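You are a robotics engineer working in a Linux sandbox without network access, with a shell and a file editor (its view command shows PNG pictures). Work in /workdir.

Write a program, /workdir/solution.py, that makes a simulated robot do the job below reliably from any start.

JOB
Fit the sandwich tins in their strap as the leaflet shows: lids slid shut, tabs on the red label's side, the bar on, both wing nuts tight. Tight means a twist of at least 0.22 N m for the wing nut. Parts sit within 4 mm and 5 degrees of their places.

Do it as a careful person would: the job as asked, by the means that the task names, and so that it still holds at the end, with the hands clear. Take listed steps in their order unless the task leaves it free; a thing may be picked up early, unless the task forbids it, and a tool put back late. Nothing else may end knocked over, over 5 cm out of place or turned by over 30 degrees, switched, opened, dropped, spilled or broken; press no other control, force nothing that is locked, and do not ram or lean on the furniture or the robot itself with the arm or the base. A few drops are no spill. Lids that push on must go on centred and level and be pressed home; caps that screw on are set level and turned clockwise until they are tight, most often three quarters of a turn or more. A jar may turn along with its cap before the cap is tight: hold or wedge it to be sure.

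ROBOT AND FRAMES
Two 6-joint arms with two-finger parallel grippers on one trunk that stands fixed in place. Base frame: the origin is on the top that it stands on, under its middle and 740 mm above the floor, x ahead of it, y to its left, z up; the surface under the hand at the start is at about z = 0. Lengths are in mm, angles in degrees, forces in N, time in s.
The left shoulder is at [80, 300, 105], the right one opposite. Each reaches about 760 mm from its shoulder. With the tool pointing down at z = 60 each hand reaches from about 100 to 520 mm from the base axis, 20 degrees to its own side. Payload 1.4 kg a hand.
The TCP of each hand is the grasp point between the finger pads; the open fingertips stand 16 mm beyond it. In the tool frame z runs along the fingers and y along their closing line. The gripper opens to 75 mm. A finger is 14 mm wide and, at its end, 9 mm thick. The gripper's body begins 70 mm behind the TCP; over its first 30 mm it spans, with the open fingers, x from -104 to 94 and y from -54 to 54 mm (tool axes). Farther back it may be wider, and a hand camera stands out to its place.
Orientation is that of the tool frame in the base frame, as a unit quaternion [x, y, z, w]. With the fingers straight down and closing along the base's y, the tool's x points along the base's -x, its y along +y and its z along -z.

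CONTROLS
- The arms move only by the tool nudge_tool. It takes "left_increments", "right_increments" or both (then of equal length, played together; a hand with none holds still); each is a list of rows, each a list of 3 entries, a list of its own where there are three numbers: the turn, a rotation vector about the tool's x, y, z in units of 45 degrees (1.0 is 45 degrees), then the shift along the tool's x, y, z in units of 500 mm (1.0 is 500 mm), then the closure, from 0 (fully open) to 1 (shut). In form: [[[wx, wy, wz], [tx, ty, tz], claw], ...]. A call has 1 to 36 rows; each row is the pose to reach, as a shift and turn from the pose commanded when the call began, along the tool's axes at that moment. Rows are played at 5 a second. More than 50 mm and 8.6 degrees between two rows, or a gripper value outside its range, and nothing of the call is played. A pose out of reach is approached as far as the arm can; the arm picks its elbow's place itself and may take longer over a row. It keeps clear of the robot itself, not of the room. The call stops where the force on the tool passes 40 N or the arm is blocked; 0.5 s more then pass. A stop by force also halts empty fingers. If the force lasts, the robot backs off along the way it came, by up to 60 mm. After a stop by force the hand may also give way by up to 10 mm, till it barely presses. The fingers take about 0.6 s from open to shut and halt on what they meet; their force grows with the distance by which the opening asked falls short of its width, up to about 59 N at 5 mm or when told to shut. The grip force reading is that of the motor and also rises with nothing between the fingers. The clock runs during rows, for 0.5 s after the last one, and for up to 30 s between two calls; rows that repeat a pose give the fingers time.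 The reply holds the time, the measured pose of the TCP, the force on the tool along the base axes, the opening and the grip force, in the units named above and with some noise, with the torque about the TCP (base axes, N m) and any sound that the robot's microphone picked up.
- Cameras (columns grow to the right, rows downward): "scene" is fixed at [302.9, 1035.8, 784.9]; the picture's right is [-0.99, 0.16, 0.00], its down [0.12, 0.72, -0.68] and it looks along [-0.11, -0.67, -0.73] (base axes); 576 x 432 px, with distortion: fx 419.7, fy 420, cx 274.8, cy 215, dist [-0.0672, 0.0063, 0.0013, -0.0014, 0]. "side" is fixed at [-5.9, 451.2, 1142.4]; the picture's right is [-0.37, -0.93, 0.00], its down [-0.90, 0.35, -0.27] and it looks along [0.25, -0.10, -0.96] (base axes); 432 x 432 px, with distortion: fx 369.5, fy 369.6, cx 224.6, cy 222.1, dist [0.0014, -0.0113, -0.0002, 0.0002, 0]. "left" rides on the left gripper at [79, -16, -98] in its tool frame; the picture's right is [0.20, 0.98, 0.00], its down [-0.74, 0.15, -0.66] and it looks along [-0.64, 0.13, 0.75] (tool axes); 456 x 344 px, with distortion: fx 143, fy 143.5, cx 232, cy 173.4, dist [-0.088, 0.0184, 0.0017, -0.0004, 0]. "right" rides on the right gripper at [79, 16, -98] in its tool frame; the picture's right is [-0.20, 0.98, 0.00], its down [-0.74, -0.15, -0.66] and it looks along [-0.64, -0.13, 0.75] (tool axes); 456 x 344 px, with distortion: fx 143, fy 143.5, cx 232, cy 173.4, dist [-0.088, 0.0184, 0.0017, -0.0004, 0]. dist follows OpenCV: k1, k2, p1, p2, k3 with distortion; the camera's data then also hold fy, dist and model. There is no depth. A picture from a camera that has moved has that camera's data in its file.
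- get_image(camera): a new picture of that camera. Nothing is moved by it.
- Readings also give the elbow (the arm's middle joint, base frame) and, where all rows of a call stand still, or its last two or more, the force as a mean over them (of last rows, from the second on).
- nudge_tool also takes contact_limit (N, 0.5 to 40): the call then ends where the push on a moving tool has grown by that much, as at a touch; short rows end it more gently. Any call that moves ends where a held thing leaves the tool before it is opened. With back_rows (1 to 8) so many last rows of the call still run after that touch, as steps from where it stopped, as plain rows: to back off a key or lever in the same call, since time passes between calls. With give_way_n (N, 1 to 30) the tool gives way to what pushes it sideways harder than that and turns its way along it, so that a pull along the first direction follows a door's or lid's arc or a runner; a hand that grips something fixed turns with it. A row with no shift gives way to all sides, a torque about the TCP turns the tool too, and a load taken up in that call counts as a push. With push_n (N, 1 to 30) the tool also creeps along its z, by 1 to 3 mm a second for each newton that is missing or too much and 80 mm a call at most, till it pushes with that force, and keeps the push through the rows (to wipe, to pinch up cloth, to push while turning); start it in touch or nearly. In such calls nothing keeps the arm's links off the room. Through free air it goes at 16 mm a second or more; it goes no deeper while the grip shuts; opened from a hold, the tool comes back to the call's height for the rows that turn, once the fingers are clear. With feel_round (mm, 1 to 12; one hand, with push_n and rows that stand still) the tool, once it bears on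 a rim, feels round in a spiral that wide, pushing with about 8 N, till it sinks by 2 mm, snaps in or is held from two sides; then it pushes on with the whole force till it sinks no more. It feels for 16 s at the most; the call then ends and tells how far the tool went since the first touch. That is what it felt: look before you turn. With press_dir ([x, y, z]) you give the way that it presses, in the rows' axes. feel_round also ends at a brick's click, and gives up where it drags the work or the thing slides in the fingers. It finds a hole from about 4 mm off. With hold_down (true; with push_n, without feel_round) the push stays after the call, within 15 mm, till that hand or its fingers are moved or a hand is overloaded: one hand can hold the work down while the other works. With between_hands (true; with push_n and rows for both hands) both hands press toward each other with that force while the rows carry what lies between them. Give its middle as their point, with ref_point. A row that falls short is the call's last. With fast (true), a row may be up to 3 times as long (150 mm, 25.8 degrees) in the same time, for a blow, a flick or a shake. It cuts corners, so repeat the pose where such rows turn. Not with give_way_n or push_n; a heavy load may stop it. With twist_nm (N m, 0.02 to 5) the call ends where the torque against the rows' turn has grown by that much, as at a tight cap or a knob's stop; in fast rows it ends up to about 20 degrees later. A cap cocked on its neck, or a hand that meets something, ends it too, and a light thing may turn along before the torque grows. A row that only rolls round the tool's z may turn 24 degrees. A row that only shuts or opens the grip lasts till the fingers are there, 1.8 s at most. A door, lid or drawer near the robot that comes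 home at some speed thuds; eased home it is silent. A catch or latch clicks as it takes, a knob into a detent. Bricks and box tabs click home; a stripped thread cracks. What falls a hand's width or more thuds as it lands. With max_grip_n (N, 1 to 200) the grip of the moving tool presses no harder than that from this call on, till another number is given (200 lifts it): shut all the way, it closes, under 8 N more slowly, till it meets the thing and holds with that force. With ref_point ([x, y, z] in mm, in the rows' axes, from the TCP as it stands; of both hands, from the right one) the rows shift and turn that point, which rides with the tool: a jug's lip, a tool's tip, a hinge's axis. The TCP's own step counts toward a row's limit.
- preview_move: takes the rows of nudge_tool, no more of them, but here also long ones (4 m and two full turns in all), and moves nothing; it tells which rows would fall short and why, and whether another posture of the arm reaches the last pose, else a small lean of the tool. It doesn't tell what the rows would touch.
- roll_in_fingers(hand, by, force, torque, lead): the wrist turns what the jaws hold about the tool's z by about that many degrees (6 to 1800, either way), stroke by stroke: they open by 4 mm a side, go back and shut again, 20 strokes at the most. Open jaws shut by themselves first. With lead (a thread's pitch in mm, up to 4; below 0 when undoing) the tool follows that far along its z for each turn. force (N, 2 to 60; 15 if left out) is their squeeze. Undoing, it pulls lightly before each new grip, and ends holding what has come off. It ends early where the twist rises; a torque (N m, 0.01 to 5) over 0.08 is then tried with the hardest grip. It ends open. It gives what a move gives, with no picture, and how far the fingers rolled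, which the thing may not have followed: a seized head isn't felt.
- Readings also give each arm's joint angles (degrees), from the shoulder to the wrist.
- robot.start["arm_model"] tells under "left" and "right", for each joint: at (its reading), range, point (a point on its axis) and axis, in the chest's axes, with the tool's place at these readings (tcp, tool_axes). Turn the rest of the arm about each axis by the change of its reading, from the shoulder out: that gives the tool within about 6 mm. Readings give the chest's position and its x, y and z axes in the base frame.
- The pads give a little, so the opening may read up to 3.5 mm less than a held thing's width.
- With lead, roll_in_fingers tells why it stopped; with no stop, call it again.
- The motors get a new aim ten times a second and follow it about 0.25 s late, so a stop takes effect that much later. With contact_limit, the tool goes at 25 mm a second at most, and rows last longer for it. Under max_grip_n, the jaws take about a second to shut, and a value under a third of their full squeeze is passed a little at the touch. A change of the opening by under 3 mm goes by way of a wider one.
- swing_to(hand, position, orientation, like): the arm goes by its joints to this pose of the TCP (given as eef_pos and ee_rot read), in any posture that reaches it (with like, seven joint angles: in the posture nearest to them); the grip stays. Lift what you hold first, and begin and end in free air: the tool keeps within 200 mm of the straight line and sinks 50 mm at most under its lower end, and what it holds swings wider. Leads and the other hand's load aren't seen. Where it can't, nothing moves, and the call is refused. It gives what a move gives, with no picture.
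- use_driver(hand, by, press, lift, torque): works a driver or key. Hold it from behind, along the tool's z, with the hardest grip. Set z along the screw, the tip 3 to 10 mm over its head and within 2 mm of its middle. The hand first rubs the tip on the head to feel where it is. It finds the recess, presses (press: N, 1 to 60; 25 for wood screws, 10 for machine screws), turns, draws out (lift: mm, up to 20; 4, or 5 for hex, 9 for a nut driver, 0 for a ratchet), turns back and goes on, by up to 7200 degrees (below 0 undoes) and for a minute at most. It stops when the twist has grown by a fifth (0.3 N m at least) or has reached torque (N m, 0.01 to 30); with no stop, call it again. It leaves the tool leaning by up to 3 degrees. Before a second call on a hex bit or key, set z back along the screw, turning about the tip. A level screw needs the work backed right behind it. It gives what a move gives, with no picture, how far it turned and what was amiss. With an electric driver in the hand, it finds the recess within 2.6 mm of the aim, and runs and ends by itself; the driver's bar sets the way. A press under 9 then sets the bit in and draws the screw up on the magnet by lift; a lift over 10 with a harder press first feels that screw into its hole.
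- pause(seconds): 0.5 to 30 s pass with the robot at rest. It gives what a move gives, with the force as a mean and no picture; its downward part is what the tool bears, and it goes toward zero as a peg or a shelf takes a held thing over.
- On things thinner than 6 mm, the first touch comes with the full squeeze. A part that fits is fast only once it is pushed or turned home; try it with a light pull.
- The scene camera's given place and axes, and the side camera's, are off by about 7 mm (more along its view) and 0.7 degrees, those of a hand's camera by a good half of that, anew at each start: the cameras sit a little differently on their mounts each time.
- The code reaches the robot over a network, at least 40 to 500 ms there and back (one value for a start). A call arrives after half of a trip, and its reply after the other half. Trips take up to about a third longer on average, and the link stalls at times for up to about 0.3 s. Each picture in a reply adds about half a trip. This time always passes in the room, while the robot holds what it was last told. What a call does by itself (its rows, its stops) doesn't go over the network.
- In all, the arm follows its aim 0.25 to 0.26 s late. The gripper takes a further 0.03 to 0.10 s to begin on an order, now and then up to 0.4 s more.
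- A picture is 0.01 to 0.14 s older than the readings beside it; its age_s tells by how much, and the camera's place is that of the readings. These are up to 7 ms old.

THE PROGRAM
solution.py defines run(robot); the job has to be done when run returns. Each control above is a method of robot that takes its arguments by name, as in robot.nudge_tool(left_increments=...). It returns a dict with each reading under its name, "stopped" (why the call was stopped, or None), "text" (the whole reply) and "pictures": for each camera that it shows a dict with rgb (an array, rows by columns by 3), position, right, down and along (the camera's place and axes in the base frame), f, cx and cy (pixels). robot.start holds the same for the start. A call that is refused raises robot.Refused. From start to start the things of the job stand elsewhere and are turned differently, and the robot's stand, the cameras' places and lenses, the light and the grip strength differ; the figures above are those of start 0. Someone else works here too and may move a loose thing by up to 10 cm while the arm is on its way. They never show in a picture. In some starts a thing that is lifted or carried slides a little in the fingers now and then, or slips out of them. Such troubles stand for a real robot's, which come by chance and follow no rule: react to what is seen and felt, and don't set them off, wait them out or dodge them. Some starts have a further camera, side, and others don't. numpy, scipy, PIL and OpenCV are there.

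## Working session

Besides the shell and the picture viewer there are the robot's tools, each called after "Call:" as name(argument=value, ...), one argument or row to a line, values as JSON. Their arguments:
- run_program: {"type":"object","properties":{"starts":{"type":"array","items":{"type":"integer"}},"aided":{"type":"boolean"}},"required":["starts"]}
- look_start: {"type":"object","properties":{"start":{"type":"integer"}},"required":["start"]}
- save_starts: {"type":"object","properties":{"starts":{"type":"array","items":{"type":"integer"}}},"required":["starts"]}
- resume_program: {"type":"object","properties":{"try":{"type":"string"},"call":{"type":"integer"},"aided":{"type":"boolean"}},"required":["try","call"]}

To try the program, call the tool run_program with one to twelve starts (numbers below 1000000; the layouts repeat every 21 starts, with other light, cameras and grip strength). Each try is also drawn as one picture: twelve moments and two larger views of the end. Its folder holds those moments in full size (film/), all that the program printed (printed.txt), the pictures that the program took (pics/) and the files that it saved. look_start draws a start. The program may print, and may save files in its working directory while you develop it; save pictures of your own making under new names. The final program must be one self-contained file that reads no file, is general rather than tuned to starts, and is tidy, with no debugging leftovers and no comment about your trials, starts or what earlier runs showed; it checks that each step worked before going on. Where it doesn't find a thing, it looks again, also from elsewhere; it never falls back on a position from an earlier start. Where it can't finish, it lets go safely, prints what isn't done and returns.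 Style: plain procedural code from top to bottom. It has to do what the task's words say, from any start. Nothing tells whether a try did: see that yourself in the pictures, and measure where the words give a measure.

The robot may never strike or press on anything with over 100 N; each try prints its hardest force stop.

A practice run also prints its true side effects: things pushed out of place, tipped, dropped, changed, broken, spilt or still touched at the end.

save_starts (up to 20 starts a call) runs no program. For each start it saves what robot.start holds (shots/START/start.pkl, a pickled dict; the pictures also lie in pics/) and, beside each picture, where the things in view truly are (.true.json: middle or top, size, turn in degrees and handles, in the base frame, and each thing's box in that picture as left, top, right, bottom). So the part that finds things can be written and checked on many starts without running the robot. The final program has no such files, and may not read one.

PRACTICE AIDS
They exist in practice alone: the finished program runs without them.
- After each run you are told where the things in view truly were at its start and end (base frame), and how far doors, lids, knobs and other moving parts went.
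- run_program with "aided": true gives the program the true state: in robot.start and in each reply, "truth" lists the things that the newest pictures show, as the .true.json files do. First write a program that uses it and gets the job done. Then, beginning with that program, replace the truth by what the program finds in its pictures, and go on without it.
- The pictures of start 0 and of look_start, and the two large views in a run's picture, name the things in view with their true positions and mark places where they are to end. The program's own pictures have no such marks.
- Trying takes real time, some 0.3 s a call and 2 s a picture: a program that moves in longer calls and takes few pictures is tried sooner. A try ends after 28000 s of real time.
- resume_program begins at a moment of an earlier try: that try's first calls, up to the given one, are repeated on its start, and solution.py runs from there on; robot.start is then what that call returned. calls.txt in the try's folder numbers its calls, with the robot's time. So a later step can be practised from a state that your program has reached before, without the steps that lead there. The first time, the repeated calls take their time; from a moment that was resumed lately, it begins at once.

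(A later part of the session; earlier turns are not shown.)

```bash
cd /workdir; wc -l src/*.py; cat src/a_base.py src/b_see.py
```

```text
  266 src/a_base.py
  310 src/b_see.py
  286 src/c_find.py
  173 src/d_room.py
  232 src/e_move.py
  379 src/f_handle.py
  230 src/g_steps.py
   56 src/h_run.py
 1932 total
"""Fit four sandwich tins in their strap: tins, sliding lids, locking bar, wing nuts.

The left arm does the work and its hand camera does the seeing. Models of the parts are
fitted to the edges in each picture, and one Kalman filter keeps the poses of all parts
together with the errors of the arm's readings. Lengths are in mm, angles in degrees,
poses are 4 x 4 matrices. The strap, the tins and the lids share their axes: x is the way
that a lid slides on (away from the red label), y runs along the strap and z is up.
"""
from contextlib import suppress
from heapq import heappop, heappush
from itertools import product

import cv2
import numpy as np
from scipy.spatial import ConvexHull
from scipy.spatial.transform import Rotation

S = {}  # what is known during a run: the robot, its readings, the things and their errors


# ---------------------------------------------------------------- poses

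X, Y, Z = 0, 1, 2


def shift(x=0.0, y=0.0, z=0.0):
    pose = np.eye(4)
    pose[:3, 3] = x, y, z
    return pose


def turn(axis, angle):
    pose = np.eye(4)
    i, j = (axis + 1) % 3, (axis + 2) % 3
    pose[i, i] = pose[j, j] = np.cos(np.radians(angle))
    pose[j, i] = np.sin(np.radians(angle))
    pose[i, j] = -pose[j, i]
    return pose


def frame(position, axes):
    pose = shift(*position)
    pose[:3, :3] = axes
    return pose


def inverse(pose):
    return frame(-pose[:3, :3].T @ pose[:3, 3], pose[:3, :3].T)


def carry(pose, points):
    return np.asarray(points, float) @ pose[:3, :3].T + pose[:3, 3]


def twist(step):
    """The pose made of a shift (first three numbers) and a rotation vector (last three)."""
    return frame(step[:3], Rotation.from_rotvec(np.radians(step[3:])).as_matrix())


def step_between(a, b):
    """The twist that leads from pose a to pose b, in the axes of a."""
    pose = inverse(a) @ b
    return np.r_[pose[:3, 3], np.degrees(Rotation.from_matrix(pose[:3, :3]).as_rotvec())]


def gap_between(a, b):
    step = step_between(a, b)
    return np.linalg.norm(step[:3]), np.linalg.norm(step[3:])


def adjoint(pose):
    """Takes a small twist in the axes of the pose to the axes in which the pose is given."""
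    axes = pose[:3, :3]
    lever = np.radians(np.cross(pose[:3, 3], axes.T).T)
    return np.block([[axes, lever], [np.zeros((3, 3)), axes]])


def heading(pose):
    return np.degrees(np.arctan2(pose[1, 0], pose[0, 0]))


def pointing(yaw, tilt=0.0):
    """Fingers down with the camera behind them, leaning out by tilt toward the heading yaw."""
    return turn(Z, yaw) @ turn(Y, 180 - tilt)


# ---------------------------------------------------------------- the left arm

FOOT = shift(60, 300, 0)
UPPER_ARM, FOREARM, BEND = 264.0, 252.25, 13.76
WRIST_TO_TOOL = shift(44, 0, 166.3)
JOINT_RANGE = np.array([[-148, -88, 22, -88, 2, -118], [173, 118, 175, 88, 178, 118]])

# The arm's unknowns: the zeros of its joints, their play, its stand (height, two leans), its sag, its elbow's gain.
ZEROS, PLAY, STAND, SAG, GAIN = slice(0, 6), slice(6, 12), slice(12, 15), slice(15, 17), 17
ARM_SPREAD = np.r_[0, 2, 2, 3, 2.5, 2.5, np.full(6, 0.2), 6, 0.4, 0.8, 0.6, 0.6, 0.01]


def links(joints):
    """Poses of the shoulder, the elbow, the wrist and the tool."""
    shoulder = FOOT @ turn(Z, -joints[0]) @ shift(20, 0, 105) @ turn(Y, joints[1])
    elbow = shoulder @ shift(z=UPPER_ARM) @ turn(Y, joints[2] - BEND)
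    wrist = elbow @ shift(z=FOREARM) @ turn(Y, joints[3] + BEND)
    tool = wrist @ shift(z=74) @ turn(X, 90 - joints[4]) @ turn(Z, -joints[5]) @ WRIST_TO_TOOL
    return shoulder, elbow, wrist, tool


def solve_joints(tool):
    """Joint angles of a faultless arm for this pose; beyond its reach, those with a straight elbow."""
    wrist = tool @ inverse(WRIST_TO_TOOL)
    azimuth = azimuth_of(wrist)
    wrist = turn(Z, -azimuth) @ inverse(FOOT) @ wrist
    side = np.degrees(np.arcsin(np.clip(wrist[1, 2], -1, 1)))
    pitch = np.degrees(np.arctan2(wrist[0, 2], wrist[2, 2])) % 360
    out = wrist[0, 3] - 20 - 74 * np.sin(np.radians(pitch))
    up = wrist[2, 3] - 105 - 74 * np.cos(np.radians(pitch))
    fold = np.arccos(np.clip((out**2 + up**2 - UPPER_ARM**2 - FOREARM**2) / (2 * UPPER_ARM * FOREARM), -1, 1))
    lean = np.degrees(np.arctan2(out, up) - np.arctan2(FOREARM * np.sin(fold), UPPER_ARM + FOREARM * np.cos(fold)))
    elbow = np.degrees(fold) + BEND
    roll = heading(turn(X, side) @ turn(Y, -pitch) @ wrist)
    return np.array([-azimuth, lean, elbow, pitch - lean - elbow, 90 + side, -roll])


def azimuth_of(pose):
    """The heading from the shoulder to a pose."""
    return np.degrees(np.arctan2(pose[Y, 3] - FOOT[Y, 3], pose[X, 3] - FOOT[X, 3]))


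def joint_errors(joints, arm):
    upper, fore = np.sin(np.radians([joints[1], joints[1] + joints[2] - BEND]))
    bent = arm[SAG] * [upper + fore - 1, fore - 1] + (0, arm[GAIN] * (joints[2] - 90))
    return arm[ZEROS] + arm[PLAY] + np.r_[0, bent, 0, 0, 0]


def stand(arm):
    height, roll, pitch = arm[STAND]
    return FOOT @ shift(z=height) @ turn(X, roll) @ turn(Y, pitch) @ inverse(FOOT)


def tool_at(joints, arm=None):
    """Where the tool truly is when the joints read so."""
    arm = S["arm"] if arm is None else arm
    return stand(arm) @ links(joints + joint_errors(joints, arm))[3]


def joints_for(tool):
    """What the joints read when the tool truly has this pose."""
    true = solve_joints(inverse(stand(S["arm"])) @ tool)
    return true - joint_errors(true - S["arm"][ZEROS], S["arm"])


def joint_room(tool):
    """Degrees left to the nearest end of a joint's range; below zero the pose is out of reach.
    Those of the elbow count for less, since a nearly straight arm feels forces badly."""
    joints = joints_for(tool)
    return min(((joints - JOINT_RANGE[0]) / (1, 1, 3, 1, 1, 1)).min(), (JOINT_RANGE[1] - joints).min())


# ---------------------------------------------------------------- shapes

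WOOD, DARK, RED, BRASS, GREY, BLUE, STEEL, BLACK = range(8)
POCKETS = (-123, -41, 41, 123)
STUDS = (-180, 180)
STUD_TOP, POST_TOP, BAR_THICKNESS = 77.0, 52.4, 8.0
NUT_SEAT, THREAD_START = POST_TOP + BAR_THICKNESS, STUD_TOP - 9.5
TIN_SEAT, TIN_HEIGHT, LID_SEAT, REST_TOP = 2.0, 48.0, 43.3, 14.0

# The ways in which a nut lies once it has fallen over, with its top toward x: on either wing or on both.
SIDES = [shift(z=height) @ turn(Y, pitch) @ turn(Z, roll) @ shift(z=-10)
         for height, pitch, roll in ((7, 93, -19), (7, 93, 19), (6.2, 117, 0))]

# Which way brightness, redness and blueness change across an edge from one paint to another.
CONTRAST = np.zeros((8, 8, 3))
for darker, lighter, change in [
        (DARK, WOOD, (1, .5, -.5)), (BLACK, WOOD, (1, .5, -.5)), (GREY, WOOD, (0, .6, -1)), (DARK, GREY, (1, 0, 0)),
        (WOOD, RED, (-.3, 1, 0)), (DARK, RED, (0, 1, 0)), (GREY, RED, (-.3, 1, 0)),
        (WOOD, BRASS, (-.4, .3, -1)), (DARK, BRASS, (0, .5, -1)), (GREY, BRASS, (-.3, .5, -1)),
        (WOOD, BLUE, (-.5, -1, 1)), (DARK, BLUE, (0, -1, 1)), (GREY, BLUE, (-.5, -1, 1)), (BRASS, BLUE, (0, -1, 1))]:
    CONTRAST[darker, lighter] = change
    CONTRAST[lighter, darker] = np.negative(change)


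def box(x0, x1, y0, y1, z0, z1):
    return list(product((x0, x1), (y0, y1), (z0, z1)))


def rod(y, *rings):
    angles = np.radians(np.arange(0, 360, 22.5))
    return [(radius * np.cos(a), y + radius * np.sin(a), z) for radius, z in rings for a in angles]


def rounded(length, width, z):
    return [(a * (length - u), b * (width - v), z)
            for a, b in product((-1, 1), repeat=2) for u, v in ((0, 2.8), (.85, .85), (2.8, 0))]


def make_shape(pieces, spacing=1.5):
    """Convex pieces (corners, paint) as solids, with points strung along all of their edges."""
    solids, strung = [], []
    for corners, paint in pieces:
        corners = np.array(corners, float)
        hull = ConvexHull(corners)
        middle, planes = corners.mean(0), np.unique(hull.equations.round(6), axis=0)
        paints = np.where((paint == GREY) & (planes[:, 2] < .9), STEEL, paint)  # its sides mirror the table
        solids.append(dict(planes=planes, paints=paints, middle=middle,
                           radius=np.linalg.norm(corners - middle, axis=1).max()))
        for face, corner in product(range(len(hull.simplices)), range(3)):
            other = hull.neighbors[face, corner]
            normals = hull.equations[[face, other], :3]
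            if other > face and normals[0] @ normals[1] < .99999:
                a, b = corners[np.delete(hull.simplices[face], corner)]
                count = int(np.ceil(np.linalg.norm(b - a) / spacing))
                points = a + np.outer(np.arange(count) + .5, b - a) / count
                strung.append(np.c_[points, np.tile(np.r_[(b - a) / count, normals.ravel()], (count, 1))])
    points, along, normal_a, normal_b = np.split(np.vstack(strung), 4, axis=1)
    return dict(solids=solids, points=points, along=along, normals=(normal_a, normal_b))


def strap_pieces():
    pieces = [(box(-53.8, -49.6, -45, 45, 2.5, 23.4), RED)]
    for s in (-1, 1):
        pieces += [(box(s * 49.9, s * 52.7, -192, 192, 0, 22.7), DARK),
                   (box(s * 21.7, s * 38.3, -192, 192, 0, TIN_SEAT), DARK),
                   (box(-49.9, 49.9, s * 168.1, s * 192, 2, 6), DARK),
                   (rod(s * 180, (6.9, 3), (6.9, POST_TOP)), DARK),
                   (rod(s * 180, (2.6, 50), (2.6, 75), (1.7, STUD_TOP)), STEEL)]
        pieces += [(box(-49.9, 49.9, y + s * 24, y + s * 26.6, 2, 19.9), DARK) for y in POCKETS]
    return pieces


def tin_pieces():
    pieces = [(rounded(47.3, 21.3, 0) + rounded(48.3, 22.3, 1.5) + rounded(50, 24.5, TIN_HEIGHT), BRASS)]
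    for s in (-1, 1):
        lip = product((-1, 1), ((50, 23), (50, 26), (43, 28)), (45.5, TIN_HEIGHT))
        pieces.append(([(a * x, s * y, z) for a, (x, y), z in lip], BRASS))
    return pieces


def lid_pieces():
    pieces = [(box(-52, 50, -30.5, 30.5, 5.2, 7.5), GREY),
              (box(-47.3, -19.9, -1.9, 1.9, 6.5, 21) + box(-43.3, -23.9, -1.9, 1.9, 21, 25), RED),
              (box(-52, -50, -20, 20, 0, 6.2), GREY)]
    return pieces + [(box(-50, 40, s * 25.1, s * 30.5, 0, 6.2), GREY) for s in (-1, 1)]


def nut_pieces():
    wing = ((6, .5), (17.5, 10), (17.5, 18.4), (15, 21), (9, 18), (6, 8))
    wings = [([(x, s * y, z) for x in (-1.9, 1.9) for y, z in wing], STEEL) for s in (-1, 1)]
    return wings + [(rod(0, (7.5, 0), (6.8, 10)), GREY)]


def finger_pieces(width):
    pieces = []
    for s in (-1, 1):
        tip, knee, root, foot = (
            box(x0, x1, s * (width / 2 + y0), s * (width / 2 + y1), z, z) for x0, x1, y0, y1, z in (
                (-6.7, 6.5, 0, 2.3, 16), (-28.9, 6.5, .6, 7, -10.3), (-66.6, 5.6, 3.4, 25.3, -52.7),
                (-66.6, 5.6, 4, 22.8, -61.8)))
        pieces += [(tip + knee, BLACK), (knee + root + foot, BLACK)]
    return pieces + [(box(-45, 5.6, width / 2 - 34, width / 2 + 23.5, -68, -61.8), BLACK)]


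SHAPES = dict(
    strap=make_shape(strap_pieces()), tin=make_shape(tin_pieces()), lid=make_shape(lid_pieces()),
    bar=make_shape([(box(-10.8, 10.8, -192, 192, 0, BAR_THICKNESS), BLUE)]), nut=make_shape(nut_pieces(), 1),
    gripper=make_shape([(box(-104, 6, -50, 50, -160, -66), BLACK)], 5))


# ---------------------------------------------------------------- the things and their errors

COUNTS = dict(strap=1, leaflet=1, tin=4, lid=4, bar=1, nut=2)
ON_TABLE = np.array([1, 1, 0, 0, 0, .6])  # the ways in which a thing that stands can be off
CREEP = .15 * ON_TABLE  # how far it may have gone from one picture to the next


def set_up(robot):
    kinds = ["camera"] + [kind for kind, count in COUNTS.items() for _ in range(count)]
    things = [dict(kind=kind, parent=None, pose=None, drift=np.zeros(6), fit=None, done=False, failed=[],
                   errors=slice(len(ARM_SPREAD) + 6 * i, len(ARM_SPREAD) + 6 * i + 6)) for i, kind in enumerate(kinds)]
    S.clear()
    S.update(robot=robot, hand=dict(kind="hand"), camera=things[0], strap=things[1], things=things[1:], grip=0.0,
             arm=np.zeros(len(ARM_SPREAD)), spread=np.diag(np.r_[ARM_SPREAD, np.zeros(6 * len(things))] ** 2))
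    note_reply(robot.start)
    S.update(looked_from=S["joints"], aim=S["joints"], way=np.zeros(6), rests=[], mounts=[])
    put(S["camera"], S["hand"], given_mount(robot.start["pictures"]["left"]), (3, 3, 3, .4, .4, .4))


def read_pose(reply, hand="left"):
    return frame(reply[hand + "_eef_pos"], Rotation.from_quat(reply[hand + "_ee_rot"]).as_matrix())


def given_pose(picture):
    axes = np.transpose([picture["right"], picture["down"], picture["along"]])
    return frame(picture["position"], Rotation.from_matrix(axes).as_matrix())


def given_mount(picture):
    """Where the robot takes its camera to be on the tool, as a mean over all pictures up to this one."""
    S["mounts"].append(step_between(read_pose(S["reply"]), given_pose(picture)))
    return twist(np.median(S["mounts"], axis=0))


def note_reply(reply):
    S.update(reply=reply, joints=solve_joints(read_pose(reply)), width=reply["left_grip_width"])


def root(thing):
    """The thing that stands on the table or is held and that carries this one."""
    return thing if thing["parent"] is None or thing["parent"] is S["hand"] else root(thing["parent"])


def known(*kinds):
    return [t for t in S["things"] if root(t)["pose"] is not None and (not kinds or t["kind"] in kinds)]


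def family(thing):
    return [t for t in known() if root(t) is thing]


def put(thing, parent, pose, spread, drift=0.0):
    """Note that a thing sits so on its parent (None is the table), give or take the spread."""
    errors = thing["errors"]
    thing.update(parent=parent, pose=pose, drift=np.zeros(6) + drift)
    S["spread"][errors, :] = S["spread"][:, errors] = 0
    doubt(thing, spread)


def doubt(thing, spread):
    """Widen a thing's spread. It is given in the tool's axes if it is held, in the table's if it is loose,
    and else in its own."""
    pose = thing["pose"]
    axes = adjoint(inverse(pose if is_held(thing) else np.eye(4) if thing["parent"] else frame((0, 0, 0), pose[:3, :3])))
    S["spread"][thing["errors"], thing["errors"]] += axes @ np.diag(np.square(spread, dtype=float)) @ axes.T


def is_held(thing):
    return thing["parent"] is S["hand"] and thing is not S["camera"]


def place_of(thing):
    if thing is None:
        return np.eye(4)
    if thing is S["hand"]:
        return tool_at(S["joints"])
    return place_of(thing["parent"]) @ thing["pose"]


def is_upright(thing):
    """Whether a loose thing stands as it should on the table, or on the bar's rest."""
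    return np.allclose(place_of(thing)[2], (0, 0, 1, REST_TOP * (thing["kind"] == "bar")), atol=.05)


def is_toppled(pose):
    return pose[Z, Z] < .5


def sway(thing):
    """The twist of a thing, in the table's axes, for each of the filter's unknowns."""
    rates = np.zeros((6, len(S["spread"])))
    if thing is S["hand"]:
        back = inverse(place_of(thing))
        for i, change in enumerate(np.eye(len(ARM_SPREAD)) * 1e-3):
            moved = tool_at(S["joints"], S["arm"] + change) @ back
            rates[:, i] = np.r_[moved[:3, 3], np.degrees(moved[[2, 0, 1], [1, 2, 0]])] * 1e3
    elif thing is not None:
        rates += sway(thing["parent"])
        rates[:, thing["errors"]] += adjoint(place_of(thing))
    return rates


def correct(change):
    S["arm"] = S["arm"] + change[:len(ARM_SPREAD)]
    for thing in [S["camera"]] + known():
        thing["pose"] = thing["pose"] @ twist(change[thing["errors"]])


def forget_play():
    """The joints' play changes as the arm moves."""
    kept = np.ones(len(S["spread"]))
    kept[PLAY] = .85 * np.exp(-np.abs(S["joints"] - S["looked_from"]).max() / 20)
    S["arm"] = S["arm"] * kept[:len(ARM_SPREAD)]
    S["spread"] = S["spread"] * np.outer(kept, kept)
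    S["spread"][PLAY, PLAY] += np.diag((1 - kept[PLAY] ** 2) * ARM_SPREAD[PLAY] ** 2)
    S["looked_from"] = S["joints"]


# ---------------------------------------------------------------- fitting shapes to pictures

FIT_STAGES = ((12, (7, 5, 3.5, 2.5)), (6, (2.5, 1.8, 1.2)), (3, (1, .7)))  # px: reach, then blurs
GOOD_FIT = dict(strap=.55, tin=.55, lid=.55, bar=.55, nut=.46)  # the share of its edges that must show
CLEAR_FIT = dict(strap=.55, tin=.65, lid=.65, bar=.72, nut=.58)  # the same, for a thing at a new place
ENOUGH_EDGE = 8


def take_picture():
    picture = dict(S["robot"].get_image(camera="left")["pictures"]["left"])
    colours = cv2.cvtColor(np.float32(picture["rgb"]) / 255, cv2.COLOR_RGB2YCrCb) * np.float32([255, 400, 400])
    S["joints"] = solve_joints(given_pose(picture) @ inverse(given_mount(picture)))
    picture.update(joints=S["joints"], fingers=make_shape(finger_pieces(S["width"]), 1),
                   colours=cv2.GaussianBlur(colours, (0, 0), .5))
    return picture


def project(picture, points):
    k1, k2, p1, p2 = picture["dist"][:4]
    depth = np.maximum(points[..., 2], 1.0)
    x, y = points[..., 0] / depth, points[..., 1] / depth
    r2 = x * x + y * y
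    radial = 1 + k1 * r2 + k2 * r2 * r2
    return np.stack([picture["f"] * (x * radial + 2 * p1 * x * y + p2 * (r2 + 2 * x * x)) + picture["cx"],
                     picture["fy"] * (y * radial + 2 * p2 * x * y + p1 * (r2 + 2 * y * y)) + picture["cy"]], -1)


def in_picture(picture, points, border=4):
    pixels = project(picture, points)
    limit = np.array(picture["rgb"].shape[1::-1]) - 1 - border
    return (points[..., 2] > 10) & ((pixels > border) & (pixels < limit)).all(-1)


def cast_rays(scene, rays):
    """Depth, paint and surface normal of what unit rays from the camera meet first."""
    depth, paint, normal = np.full(len(rays), 1e4), np.zeros(len(rays), int), np.zeros((len(rays), 3))
    for shape, pose in scene:
        eye = inverse(pose)[:3, 3]
        for solid in shape["solids"]:
            middle = carry(pose, solid["middle"])
            tangent = middle @ middle - solid["radius"] ** 2
            near = np.flatnonzero(rays @ middle > (np.sqrt(tangent) if tangent > 0 else -1e9))
            normals = solid["planes"][:, :3] @ pose[:3, :3].T
            slope = rays[near] @ normals.T + 1e-12
            meets = -(solid["planes"] @ np.r_[eye, 1]) / slope
            entries = np.where(slope < 0, meets, -1e9)
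            entry = entries.max(1)
            hit = (0 < entry) & (entry < np.where(slope > 0, meets, 1e9).min(1)) & (entry < depth[near])
            face = entries[hit].argmax(1)
            depth[near[hit]], paint[near[hit]], normal[near[hit]] = entry[hit], solid["paints"][face], normals[face]
    return depth, paint, normal


def outline(picture, shape, pose):
    """Points about 3 px apart on the edges that face the camera, and their directions, in its axes."""
    to_eye = inverse(pose)[:3, 3] - shape["points"]
    a, b = shape["normals"]
    faces_a, faces_b = (to_eye * a).sum(1) > 0, (to_eye * b).sum(1) > 0
    shown = (faces_a != faces_b) | (faces_a & ((a * b).sum(1) < .6))
    points, along = carry(pose, shape["points"][shown]), shape["along"][shown] @ pose[:3, :3].T
    inside = in_picture(picture, points)
    points, along = points[inside], along[inside]
    run = np.cumsum(np.linalg.norm(project(picture, points + along) - project(picture, points), axis=1))
    chosen = np.diff(run // 3, prepend=0) > 0
    return points[chosen], along[chosen]


def expected_edges(picture, things):
    """The edge points of these things that nothing hides, with what should show on their two sides."""
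    view = inverse(place_of(S["camera"]))
    hand = view @ place_of(S["hand"])
    parts = {id(t): (SHAPES[t["kind"]], view @ place_of(t)) for t in known(*SHAPES)}
    parts[id(S["hand"])] = (picture["fingers"], hand)
    outlines = [outline(picture, *parts[id(t)]) for t in things]
    owner = np.repeat(np.arange(len(things)), [len(points) for points, _ in outlines])
    points, along = (np.vstack(part) for part in zip(*outlines))
    pixels = project(picture, points)
    tangent = project(picture, points + .01 * along) - pixels
    across = tangent[:, ::-1] * (-1, 1) / np.linalg.norm(tangent, axis=1, keepdims=True)
    sideways = np.cross(points, along)
    sideways /= np.linalg.norm(sideways, axis=1, keepdims=True)
    gain = ((project(picture, points + .01 * sideways) - pixels) * across).sum(1, keepdims=True) / .01
    rays = np.vstack([points + offset * sideways / gain for offset in (-2.5, -.15, .15, 2.5)])
    scene = list(parts.values()) + [(SHAPES["gripper"], hand)]
    depth, paint, normal = cast_rays(scene, rays / np.linalg.norm(rays, axis=1, keepdims=True))
    depth, paint, normal = depth.reshape(4, -1), paint.reshape(4, -1), normal.reshape(4, -1, 3)
    changes = (paint[1:] != paint[:-1]) | ((paint[1:] != WOOD) & ((normal[1:] * normal[:-1]).sum(2) < .6))
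    distance = np.linalg.norm(points, axis=1)
    seen = changes[1] & (np.abs(depth[1:3].min(0) - distance) < .6 + .008 * distance)
    weight = np.where(paint[1] != paint[2], 1, .25) * np.where(changes[0] | changes[2], .4, 1)
    rates = np.c_[sideways * gain, np.radians(np.cross(points, sideways * gain))]
    edges = dict(owner=owner, pixels=pixels, across=across, rates=rates, weight=weight,
                 contrast=CONTRAST[paint[1], paint[2]])
    return {name: values[seen] for name, values in edges.items()}


def search_edges(picture, edges, reach):
    """Offsets and credit of the three strongest edges that the picture shows across each expected one."""
    offsets = np.arange(-reach - 1, reach + 1.1, .5)
    profile = 0
    for sidestep in (-1, 0, 1):
        start = edges["pixels"] + sidestep * edges["across"][:, ::-1] * (1, -1)
        path = np.float32(start[:, None] + offsets[:, None] * edges["across"][:, None])
        profile = profile + cv2.remap(picture["colours"], path, None, cv2.INTER_CUBIC, None, cv2.BORDER_REPLICATE) / 3
    change = profile[:, 2:] - profile[:, :-2]
    size = np.linalg.norm(change, axis=2) * np.where((change * edges["contrast"][:, None]).sum(2) >= 0, 1, .1)
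    before, here, after = size[:, :-2], size[:, 1:-1], size[:, 2:]
    strength = np.where((here > before) & (here >= after), here, 0)
    place = offsets[2:-2] + .25 * (before - after) / np.minimum(before - 2 * here + after, -1e-6)
    best = np.argsort(-strength, 1)[:, :3]
    place, strength = np.take_along_axis(place, best, 1), np.take_along_axis(strength, best, 1)
    return np.clip(place, -reach, reach), np.minimum(strength / 12, 1) ** 2 * np.sqrt(strength / (strength[:, :1] + 1e-6))


def fit_shapes(picture, things):
    """Correct the filter by the edges of these things. Gives the share of each one's edges that was
    found, or None for a thing that hardly shows."""
    prior, total = S["spread"], np.zeros(len(S["spread"]))
    for reach, blurs in FIT_STAGES:
        edges = expected_edges(picture, things)
        if not len(edges["owner"]):
            return [None] * len(things)
        place, credit = search_edges(picture, edges, reach)
        to_view, camera = adjoint(inverse(place_of(S["camera"]))), sway(S["camera"])
        rates = np.zeros((len(place), len(total)))
        for i, thing in enumerate(things):
            own = edges["owner"] == i
            rates[own] = edges["rates"][own] @ (to_view @ (sway(thing) - camera))
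        unsure = np.maximum(1.5 * np.sqrt(np.abs(((rates @ prior) * rates).sum(1))), .7)
        change = np.zeros(len(total))
        for blur in np.repeat(blurs, 3):
            blur = np.minimum(blur, unsure)
            miss = place - (rates @ change)[:, None]
            likely = credit * np.exp(-.5 * (miss / blur[:, None]) ** 2)
            found = edges["weight"] * likely.sum(1) / (likely.sum(1) + .15)
            weighted = rates.T * (found / (2 * blur) ** 2)
            after = np.linalg.solve(np.eye(len(total)) + prior @ (weighted @ rates), prior)
            target = (likely * miss).sum(1) / (likely.sum(1) + 1e-9) + rates @ (total + change)
            change = after @ (weighted @ target) - total
        correct(change)
        total += change
    S["spread"] = (after + after.T) / 2
    expected, found = (np.bincount(edges["owner"], w, len(things)) for w in (edges["weight"], found))
    return [f / e if e >= ENOUGH_EDGE else None for f, e in zip(found, expected)]


def remember():
    return S["arm"], S["spread"].copy(), [dict(t) for t in [S["camera"]] + S["things"]]


def recall(memory):
    S.update(arm=memory[0], spread=memory[1].copy())
    for thing, before in zip([S["camera"]] + S["things"], memory[2]):
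        thing.update(before)


def match(picture, things=None):
    """Fit the things to a picture, leaving out those that are not where they are expected.
    Each one's "fit" then tells the share of its edges that was found, or is None if it hardly shows."""
    S["joints"] = picture["joints"]
    forget_play()
    things = things or known(*SHAPES)
    for thing in things:
        doubt(thing, thing["drift"])
    memory, shares = remember(), []
    while things:
        fits = list(zip(things, fit_shapes(picture, things)))
        shares += fits
        spare = [(t, share - GOOD_FIT[t["kind"]]) for t, share in fits if share is not None]
        worst = min([margin for _, margin in spare], default=0)
        if worst >= 0:
            break
        things = [t for t, margin in spare if margin > min(worst + .15, 0)]
        recall(memory)
    for thing, share in shares:
        thing["fit"] = share


def share_found(thing):
    """The mean fit of a thing and of what it carries."""
    return np.mean([t["fit"] for t in family(thing) or [thing] if t["fit"] is not None] or [0])


def fits(thing):
    return share_found(thing) >= GOOD_FIT[thing["kind"]]


def is_astray(thing):
    """Whether a thing should show in the last picture and clearly does not."""
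    return thing["fit"] is not None and share_found(thing) < GOOD_FIT[thing["kind"]] - .12
```

```bash
cd /workdir; cat src/d_room.py src/e_move.py
```

```text
# ---------------------------------------------------------------- room to move

# What the hand must not touch, as boxes (x0, x1, y0, y1, z0, z1) in the axes of each thing.
BOXES = dict(
    strap=[(-54, 53, -192, 192, 0, 23)] + [(-r, r, y - r, y + r, 0, top)
                                           for y in STUDS for r, top in ((7, POST_TOP), (3, STUD_TOP))],
    tin=[(-50, 50, y, y + 6, 0, TIN_HEIGHT) for y in (-28, 22)] + [(x, x + 3, -24, 24, 0, TIN_HEIGHT) for x in (-50, 47)],
    lid=[(-52, 50, -30.5, 30.5, 0, 7.5), (-47, -20, -2, 2, 0, 25)],
    bar=[(-11, 11, -192, 192, 0, BAR_THICKNESS)],
    nut=[(-7.5, 7.5, -7.5, 7.5, 0, 10), (-2, 2, -17.5, 17.5, 0, 21)])
LEAFLET_LEAN, LEAFLET_BOX = 22, (-10, 200, -225, 225, 0, 305)
REST_BOXES = [(-25, 25, y - 10, y + 10, -REST_TOP, 0) for y in (-110, 110)]  # the blocks under the bar
ROBOT_BOXES = [(turn(Z, angle), (-55, 55, -23, 23, 0, 130)) for angle in (0, 45, 90, 135)]  # the trunk's foot
ROBOT_BOXES += [(np.eye(4), limits) for limits in (
    (-200, 35, -35, 35, 130, 600),  # the trunk
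    (0, 130, -370, -240, 0, 500), (100, 400, -460, -260, 130, 500),  # the parked right arm
    (24, 96, 200, 400, 0, 5), (24, 96, -400, -200, 0, 5))]  # the arms' foot plates
TURRET_BOX, UPPER_ARM_BOX = (-45, 60, -45, 45, 0, 140), (-25, 25, -25, 25, 0, UPPER_ARM)

# The undersides of a finger, which widens in steps, and of its rack: how far they reach along -x and y, and their z.
FINGER_STEPS = ((7, 0, 9, 16), (33, 0, 11.5, 6.5), (53, 0, 20, -11.5), (81, 0, 26.5, -31.5), (98, 0, 28, -45.5),
                (83, -36, -9, -47))
FINGER_POINTS = np.array([(x, y, z) for out, y0, y1, z in FINGER_STEPS for x in np.linspace(-out, 7, 2 + out // 9)
                          for y in np.linspace(y0, y1, 2 + int(y1 - y0) // 10)])
HAND_BALLS = np.array([(x, y, -74, 16) for x in range(-92, 1, 15) for y in (-42, -21, 0, 21, 42)]  # the body
                      + [(-44, 0, z, 44) for z in (-110, -140, -170)]  # its motor
                      + [(79, -16, -102, 26), (55, -12, -120, 22), (25, -6, -130, 22)])  # the camera
WRIST_BALLS = np.array(list(product((-82, -60, -38), (-17, 0, 17), (56, 76, 96), [15])))  # a motor that stands out


def obstacles(without=None):
    """Poses and limits of the boxes of all that stands about."""
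    boxes = ROBOT_BOXES + list(product(S["rests"], REST_BOXES))
    boxes += [(place_of(t) @ turn(Y, LEAFLET_LEAN), LEAFLET_BOX) for t in known("leaflet")]
    return boxes + [(place_of(t), limits) for t in known(*BOXES) for limits in BOXES[t["kind"]]
                    if t is not without and not is_held(t)]


def distances(points, boxes):
    """How far each point lies from the nearest box."""
    poses, limits = (np.array(part, float) for part in zip(*boxes))
    local = (points - poses[:, None, :3, 3]) @ poses[:, :3, :3]
    beyond = np.maximum(limits[:, None, 0::2] - local, local - limits[:, None, 1::2])
    return (np.linalg.norm(np.maximum(beyond, 0), axis=2) + np.minimum(beyond.max(2), 0)).min(0)


def body_points(kind):
    return SHAPES[kind]["points"][::5]


def finger_points(opening):
    return np.vstack([(FINGER_POINTS + (0, opening / 2, 0)) * (1, side, 1) for side in (-1, 1)])


def clearance(tool, opening, boxes, load=None):
    """The smallest gap between the boxes and the hand, the wrist or the points of a load in the tool's axes.
    Only the fingers and the load may come down to the table."""
    joints = solve_joints(tool)
    shoulder, elbow, wrist, _ = links(joints)
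    points = carry(tool, finger_points(opening) if load is None else np.vstack([finger_points(opening), load]))
    balls = np.vstack([np.c_[points, np.zeros(len(points))]]
                      + [np.c_[carry(pose, b[:, :3]), b[:, 3]] for pose, b in ((tool, HAND_BALLS), (wrist, WRIST_BALLS))])
    own = [(FOOT @ turn(Z, -joints[0]), TURRET_BOX), (shoulder, UPPER_ARM_BOX)]
    arm = np.vstack([carry(wrist, [(0, 0, 0), (0, 0, 74)]), carry(elbow, [(0, 0, z) for z in (0, 80, 160)])])
    return min((distances(balls[:, :3], boxes + own) - balls[:, 3]).min(), distances(arm, boxes).min() - 50,
               (balls[len(points):, 2] - balls[len(points):, 3]).min(), 4 * points[:, 2].min() + 6)


def awkwardness(tools, opening, boxes):
    """A cost for coming near the joints' limits or the boxes in any of these poses; infinite if too near."""
    room = min(joint_room(tool) for tool in tools)
    if room < 0:
        return np.inf
    gap = min(clearance(tool, opening, boxes) for tool in tools)
    return np.inf if gap < 0 else 2 * max(0, 8 - room) + 3 * max(0, 5 - gap) ** 2


# ---------------------------------------------------------------- ways to hold things

FULL_OPENING = 75.0
TILTS, SKEWS = (0, -10, 10, -20, 20, 30, 40, 50, 58), (0, -10, 10, -20, 20)


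def tips_at(x, y, z, yaw, tilt):
    """The tool's pose when the lowest corner of its fingertips is z above this point."""
    corner = 6.6 * abs(np.sin(np.radians(tilt)))
    return shift(x, y, z + corner) @ pointing(yaw, tilt) @ shift(z=-16)


def grip(pose, width, cost, final=True):
    """A hold: the tool's pose on the thing before and after the fingers shut, the width between them, and the
    thing's pose on a spot where it is set down. A final one serves to fit the thing; the others only to move it."""
    return dict(pose=pose, held=pose, width=width, opening=min(max(width + 13, 24), FULL_OPENING), rest=np.eye(4),
                cost=cost, final=final)


def pinch(x, y, z, yaw, tilt, skew, width, cost):
    """A hold on a thin wall. The fingers may come askew; the thing turns as they shut."""
    hold = grip(tips_at(x, y, z, yaw, tilt), width, cost + abs(tilt) + abs(skew), False)
    return dict(hold, pose=tips_at(x, y, z, yaw + skew, tilt), opening=24 + abs(skew) / 4)


def both_ways(grips):
    """These grips from either end of a thing that looks the same from both."""
    return grips + [dict(hold, pose=turn(Z, 180) @ hold["pose"]) for hold in grips]


def tin_grips():
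    grips = [grip(shift(x, 0, TIN_HEIGHT) @ pointing(0, tilt), 56, abs(tilt) - x) for x in (0, -15, -30) for tilt in TILTS]
    for side, tilt, skew in product((-1, 1), TILTS, SKEWS):
        grips += [pinch(-22, side * 25, 38, 0, tilt, skew, 6.5, 70), pinch(-48.5, side * 4, 38, side * 90, tilt, skew, 3.2, 70)]
    return both_ways(grips)


def lid_grips():
    grips = []
    for tilt in TILTS + (-24, -15, -5):
        grips += [grip(tips_at(x, 0, 2, 0, tilt), 61, abs(tilt) + abs(x - 15)) for x in (15, 0, -15, 30)]
        grips += [grip(tips_at(x, 0, 2, yaw, tilt), 61, abs(tilt) + 20 + abs(x), False)
                  for x, yaw in ((0, 180), (30, 180), (-30, 180), (-30, 0))]
        grips += [pinch(-33.5, 0, 11, yaw, tilt, skew, 3.8, 30) for yaw in (0, 180) for skew in SKEWS + (-30, 30)]
    return grips


def bar_grips():
    return [grip(tips_at(0, 0, -3, yaw, tilt), 21.6, abs(tilt)) for yaw in (90, -90) for tilt in TILTS[:5]]


def across_wings(tilt):
    return grip(tips_at(0, 0, 6, 0, tilt), 35, abs(tilt))


def across_hub(tilt, yaw=90):
    return grip(tips_at(0, 0, 2, yaw, tilt), 14.8, abs(tilt) + abs(yaw - 90) + 20, False)


def nut_grips():
    tilts = TILTS[:7] + (-24, 45)
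    return both_ways([across_wings(tilt) for tilt in tilts + (-30,)]
                     + [across_hub(tilt, yaw) for tilt in tilts for yaw in (90, 75, 105, 60, 120)]
                     + [pinch(0, 12, 11, 90, tilt, skew, 3.8, 50) for tilt in tilts + (-30, -36) for skew in SKEWS])


def righting_grips(side):
    """Holds on a nut that lies so. Where the hand can lean far enough the other way afterwards, the nut drops
    on its base when it is let go. With the other holds it is only laid down elsewhere."""
    grips = []
    for yaw, tilt in product((0, 180), (-24, -12, 0, 12, 24, 36, 42, 47)):
        tips = [inverse(side) @ tips_at(4 + tilt * (-.1 if yaw else .1), 0, .5, yaw + skew, tilt) for skew in (0, -20, 20)]
        along = inverse(side) @ tips_at(-4.5, 0, .5, yaw + 90, tilt)
        grips += [dict(grip(tips[0], 34.5, 250 + abs(tilt) + 30 * (pose is not tips[0]), False), pose=pose, opening=50,
                       rest=turn(Z, yaw) @ side) for pose in tips]
        grips.append(dict(grip(along, 12, 300 + abs(tilt), False), opening=40, rest=turn(Z, yaw) @ side))
        for tilt_after in (-43, -36, -28) if yaw else (50,):
            rest = pointing(0, tilt_after) @ inverse(tips[0])
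            lean = np.degrees(np.arccos(rest[Z, Z]))
            points = np.vstack([body_points("nut"), carry(tips[0], finger_points(34.5))])
            rest[:3, 3] = 0, 0, 1 - (points @ rest[Z, :3]).min()
            if lean < 30:
                grips.append(dict(grip(tips[0], 34.5, 2 * lean + 3 * rest[Z, 3], False), rest=rest))
    return grips


GRIPS = dict(tin=tin_grips(), lid=lid_grips(), bar=bar_grips(), nut=nut_grips())
RIGHTING_GRIPS = [righting_grips(side) for side in SIDES]


def grips_for(kind, pose):
    if kind == "nut" and is_toppled(pose):
        return RIGHTING_GRIPS[np.argmax([side[Z, :3] @ pose[Z, :3] for side in SIDES])]
    return GRIPS[kind]


# ---------------------------------------------------------------- moving

ROW_LENGTH, ROW_TURN = 35.0, 7.0
ELBOW_STEP = 1.5, 3.8  # degrees a row when straight and when bent; any faster, and the forearm lags its readings
FRICTION = np.array([.08, .14, .1, .22, .19, .27])  # degrees by which each joint trails its aim
TOUCH = 6.0  # N
STRIDE, OVER_TABLE, OVER_THINGS = 20.0, 16.0, 10.0  # of a load that is carried


class Trouble(Exception):
    """The job cannot go on."""


def rows_from(origin, poses, grip):
    rows, rotation = [], np.zeros(3)
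    for pose in poses:
        step = step_between(origin, pose)
        angle = np.linalg.norm(step[3:])
        rotation = step[3:] * (1 - 360 / angle if angle > 90 and step[3:] @ rotation < 0 else 1)
        rows.append([list(rotation / 45), list(step[:3] / 500), grip])
    return rows


def send(start, poses, hand="left", **options):
    """Play the rows that lead from the start through these poses. Gives why they stopped, or None."""
    for first in range(0, len(poses), 36):
        rows = rows_from(poses[first - 1] if first else start, poses[first:first + 36], S["grip"] * (hand == "left"))
        note_reply(S["robot"].nudge_tool(**{hand + "_increments": rows}, **options))
        if S["reply"]["stopped"]:
            break
    return S["reply"]["stopped"]


def paced(aims):
    """Poses for these joint angles, with others between them where the step would be too big for a row."""
    poses = []
    for a, b in zip([S["aim"]] + aims, aims):
        distance, angle = gap_between(links(a)[3], links(b)[3])
        elbow = abs(b[2] - a[2]) / np.interp(min(a[2], b[2]), (26, 45), ELBOW_STEP)
        count = int(max(distance / (ROW_LENGTH + 5), angle / (ROW_TURN + .6), elbow)) + 1
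        poses += [links(joints)[3] for joints in np.linspace(a, b, count + 1)[1:]]
    return poses


def follow(poses, in_touch=False, **options):
    """Lead the tool truly through these poses, allowing for the joints' friction. Gives why it stopped, or None.
    What the tool falls short by is made up for in the next move, unless it is in touch."""
    aims, goal = [], S["joints"]
    for pose in [between for a, b in zip([here()] + poses, poses) for between in straight(a, b)]:
        before, goal = goal, joints_for(pose)
        S["way"] = np.clip(S["way"] + (goal - before) / .12, -1, 1)
        aims.append(goal + FRICTION * S["way"])
    stopped = send(links(S["aim"])[3], paced(aims), **options)
    miss = S["joints"] - goal
    S["aim"] = aims[-1] + (miss if stopped else 0 if in_touch else miss - np.clip(miss / 2, -FRICTION, FRICTION))
    return stopped


def here():
    return place_of(S["hand"])


def straight(start, end, length=ROW_LENGTH):
    """Poses along a straight line, without the first."""
    step = step_between(start, end)
    distance, angle = gap_between(start, end)
    count = int(max(distance / length, angle / ROW_TURN) - 1e-6) + 1
    return [start @ twist(step * k / count) for k in range(1, count + 1)]


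def swing(start, end, length=ROW_LENGTH):
    """Poses that the tool passes when all joints turn evenly, without the first."""
    first, last = joints_for(start), joints_for(end)
    count = int(np.abs(last - first).max() / ROW_TURN) + 1
    while True:
        poses = [tool_at(joints) for joints in np.linspace(first, last, count + 1)]
        steps = np.max([gap_between(a, b) for a, b in zip(poses, poses[1:])], axis=0)
        excess = (steps / (length, ROW_TURN)).max()
        if excess <= 1:
            return poses[1:]
        count = int(count * excess) + 1


def move(goal, **options):
    return follow(straight(here(), goal, 12), **options)


def ease(goal, force=TOUCH):
    """Move slowly in a straight line. Tells whether the tool got there without a touch."""
    return not follow(straight(here(), goal, 4), contact_limit=force)


def press(goal, force):
    """Move slowly toward a pose that may lie beyond what the tool can get to."""
    follow(straight(here(), goal, 4), in_touch=True, contact_limit=force)


def set_opening(width, **options):
    S["grip"] = float(np.clip(1 - width / FULL_OPENING, 0, 1))
    send(np.eye(4), [np.eye(4)] * 4, **options)


def above(pose, height):
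    """A pose higher up: straight above where the arm reaches it, else lifted at the shoulder."""
    joints = joints_for(pose)
    reach = np.linalg.norm(pose[:2, 3] - FOOT[:2, 3])
    for share in np.linspace(0, 1, 6):
        lifted = tool_at(joints - (0, np.degrees(share * height / reach), 0, 0, 0, 0))
        lifted = shift(z=(1 - share) * height) @ lifted
        if joint_room(lifted) >= min(joint_room(pose), 4) - .5:
            break
    return lifted


def overlook(azimuth, reach=230, roll=0):
    """A pose well above everything on the table."""
    return FOOT @ turn(Z, azimuth) @ shift(reach, 0, 172) @ pointing(0, 5) @ turn(Z, roll)


def drawn_in(pose):
    """A high pose near the shoulder, with the arm turned and the wrist rolled as at this pose."""
    joints = joints_for(pose)
    return tool_at(np.r_[joints[0], joints_for(overlook(0, 260))[1:5], joints[5]])


def meets_robot(tool):
    """Whether the robot, which keeps clear of itself, would stop short of a pose close to it."""
    if min(np.linalg.norm(tool[:2, 3] - FOOT[:2, 3]), np.linalg.norm(tool[:2, 3])) > 225:
        return False
    high = np.linspace(joints_for(drawn_in(here())), joints_for(drawn_in(tool)), 4)
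    poses = [links(joints)[3] for joints in (*high, joints_for(above(tool, 35)), joints_for(tool))]
    text = S["robot"].preview_move(left_increments=rows_from(links(S["aim"])[3], poses, S["grip"]))["text"]
    say('preview', text[:100])
    return "would meet" in text


def travel(goal):
    """Go to a pose in free air by the lowest route that keeps well clear of everything."""
    start, boxes = here(), obstacles()
    load = next((carry(t["pose"], body_points(t["kind"])) for t in known() if is_held(t)), None)
    ends = [(pose[:3, 3], .7 * clearance(pose, S["width"], boxes, load)) for pose in (start, goal)]
    routes = [[start, goal]] + [[start, above(start, h), above(goal, h), goal] for h in (25, 55, 90)]
    for h in (30, 70):
        routes.append([start, above(start, h), drawn_in(start), drawn_in(goal), above(goal, h), goal])
    best = -np.inf
    for route in routes:
        spare = min(clearance(pose, S["width"], boxes, load)
                    - min(25, *(gap + .2 * np.linalg.norm(pose[:3, 3] - end) for end, gap in ends))
                    for a, b in zip(route, route[1:]) for pose in swing(a, b, 14))
        if spare > best:
            best, chosen = spare, route
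        if best >= 0:
            break
    if best < 0: say('ROUTE', best, [g for _, g in ends])
    legs = [swing(a, b) for a, b in zip(chosen, chosen[1:])]
    if follow([pose for leg in legs for pose in leg + leg[-1:]]):
        move(above(here(), 40))


def cell_of(points):
    x0, x1, y0, y1 = WORK_AREA
    return np.int32((np.clip(points[:, :2], (x0, y0), (x1 - 1, y1 - 1)) - (x0, y0)) / CELL)


def skyline(boxes):
    """How high the hand and its load have to stay over each cell of the work area."""
    heights = np.full(cells(WORK_AREA)[0].shape, OVER_TABLE, np.float32)
    for pose, limits in boxes:
        corners, layer = carry(pose, box(*limits)), np.zeros_like(heights)
        cv2.fillConvexPoly(layer, cv2.convexHull(cell_of(corners))[..., ::-1].copy(), corners[:, 2].max() + OVER_THINGS)
        heights = np.maximum(heights, layer)
    return cv2.dilate(heights, cv2.getStructuringElement(cv2.MORPH_ELLIPSE, (9, 9)))


def low_path(start, goal, boxes, load):
    """Poses a stride apart that keep a load low and, where they can, over bare table. None if there is no way."""
    tall = [(pose, limits) for pose, limits in boxes if limits[5] > 100]
    heights = skyline([(pose, limits) for pose, limits in boxes if limits[5] <= 100])
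    span = goal[:2, 3] - start[:2, 3]
    count = int(np.linalg.norm(span) / STRIDE) + 1
    strides = np.array([span / count, span[::-1] * (-1, 1) * STRIDE / np.linalg.norm(span)])
    turns = [tool_at(joints)[:3, :3] for joints in np.linspace(joints_for(start), joints_for(goal), 41)]
    points = np.vstack([load, finger_points(S["width"]), HAND_BALLS[:, :3]])
    radii = np.r_[np.zeros(len(points) - len(HAND_BALLS)), HAND_BALLS[:, 3]]
    least_room = min(3, joint_room(start), joint_room(goal)) - 1
    least_gap = min(14, *(clearance(pose, S["width"], tall, load) for pose in (start, goal))) - 4
    queue, paths = [(0.0, 0, 0, ())], {(): []}
    while queue:
        cost, i, j, previous = heappop(queue)
        if (i, j) in paths or not (-6 < i < count + 6 and abs(j) < 10):
            continue
        share = np.hypot(i, j) / (np.hypot(i, j) + np.hypot(count - i, j))
        pose = frame(np.r_[start[:2, 3] + (i, j) @ strides, 0], turns[round(40 * share)])
        placed = carry(pose, points)
        under = heights[tuple(cell_of(placed).T)]
        pose[2, 3] = (under + radii - placed[:, 2]).max()
        fall = pose[2, 3] + placed[:len(load), 2].min()
        paths[i, j] = paths[previous] + [pose]
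        if joint_room(pose) > least_room and clearance(pose, S["width"], tall, load) > least_gap:
            if (i, j) == (count, 0):
                return paths[i, j]
            risk = (fall / OVER_TABLE) ** 2 + 4 * np.mean(under[:len(load)] > OVER_TABLE)
            for di, dj in product((-1, 0, 1), repeat=2):
                heappush(queue, (cost + np.hypot(di, dj) * risk, i + di, j + dj, (i, j)))
    return None


def carry_low(thing, goal):
    """Take the held thing to a pose of the tool by a way on which a fall would do little harm."""
    start, boxes, load = here(), obstacles(), carry(thing["pose"], body_points(thing["kind"]))
    path = np.linalg.norm((goal - start)[:2, 3]) > 2 * STRIDE and low_path(start, goal, boxes, load)
    if not path:
        say('NO LOW PATH', np.linalg.norm((goal - start)[:2, 3]))
        return travel(goal)
    route = [above(start, max(path[0][2, 3], path[1][2, 3], start[2, 3]) - start[2, 3])]
    for three in zip(path, path[1:], path[2:]):
        places = np.array(three)[:, :3, 3]
        route.append(frame(np.r_[places[:, :2].mean(0), places[:, 2].max()], three[1][:3, :3]))
    route += [above(goal, max(path[-1][2, 3], path[-2][2, 3], goal[2, 3]) - goal[2, 3]), goal]
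    gaps = [clearance(pose, S["width"], boxes, load) for a, b in zip(route, route[1:]) for pose in straight(a, b, 14)]
    say('carry', thing['kind'], len(path), round(min(gaps)), [round(carry(p, load)[:, 2].min()) for p in route[::2]])
    if min(gaps) < min(9, gaps[0], gaps[-1]) - 2:
        travel(goal)
    elif follow(route):
        move(above(here(), 40))


def park_right_arm():
    start = read_pose(S["reply"], "right")
    send(start, straight(start, shift(60, -300, 190) @ turn(Z, -15) @ shift(230) @ pointing(0, 10)), hand="right")
```

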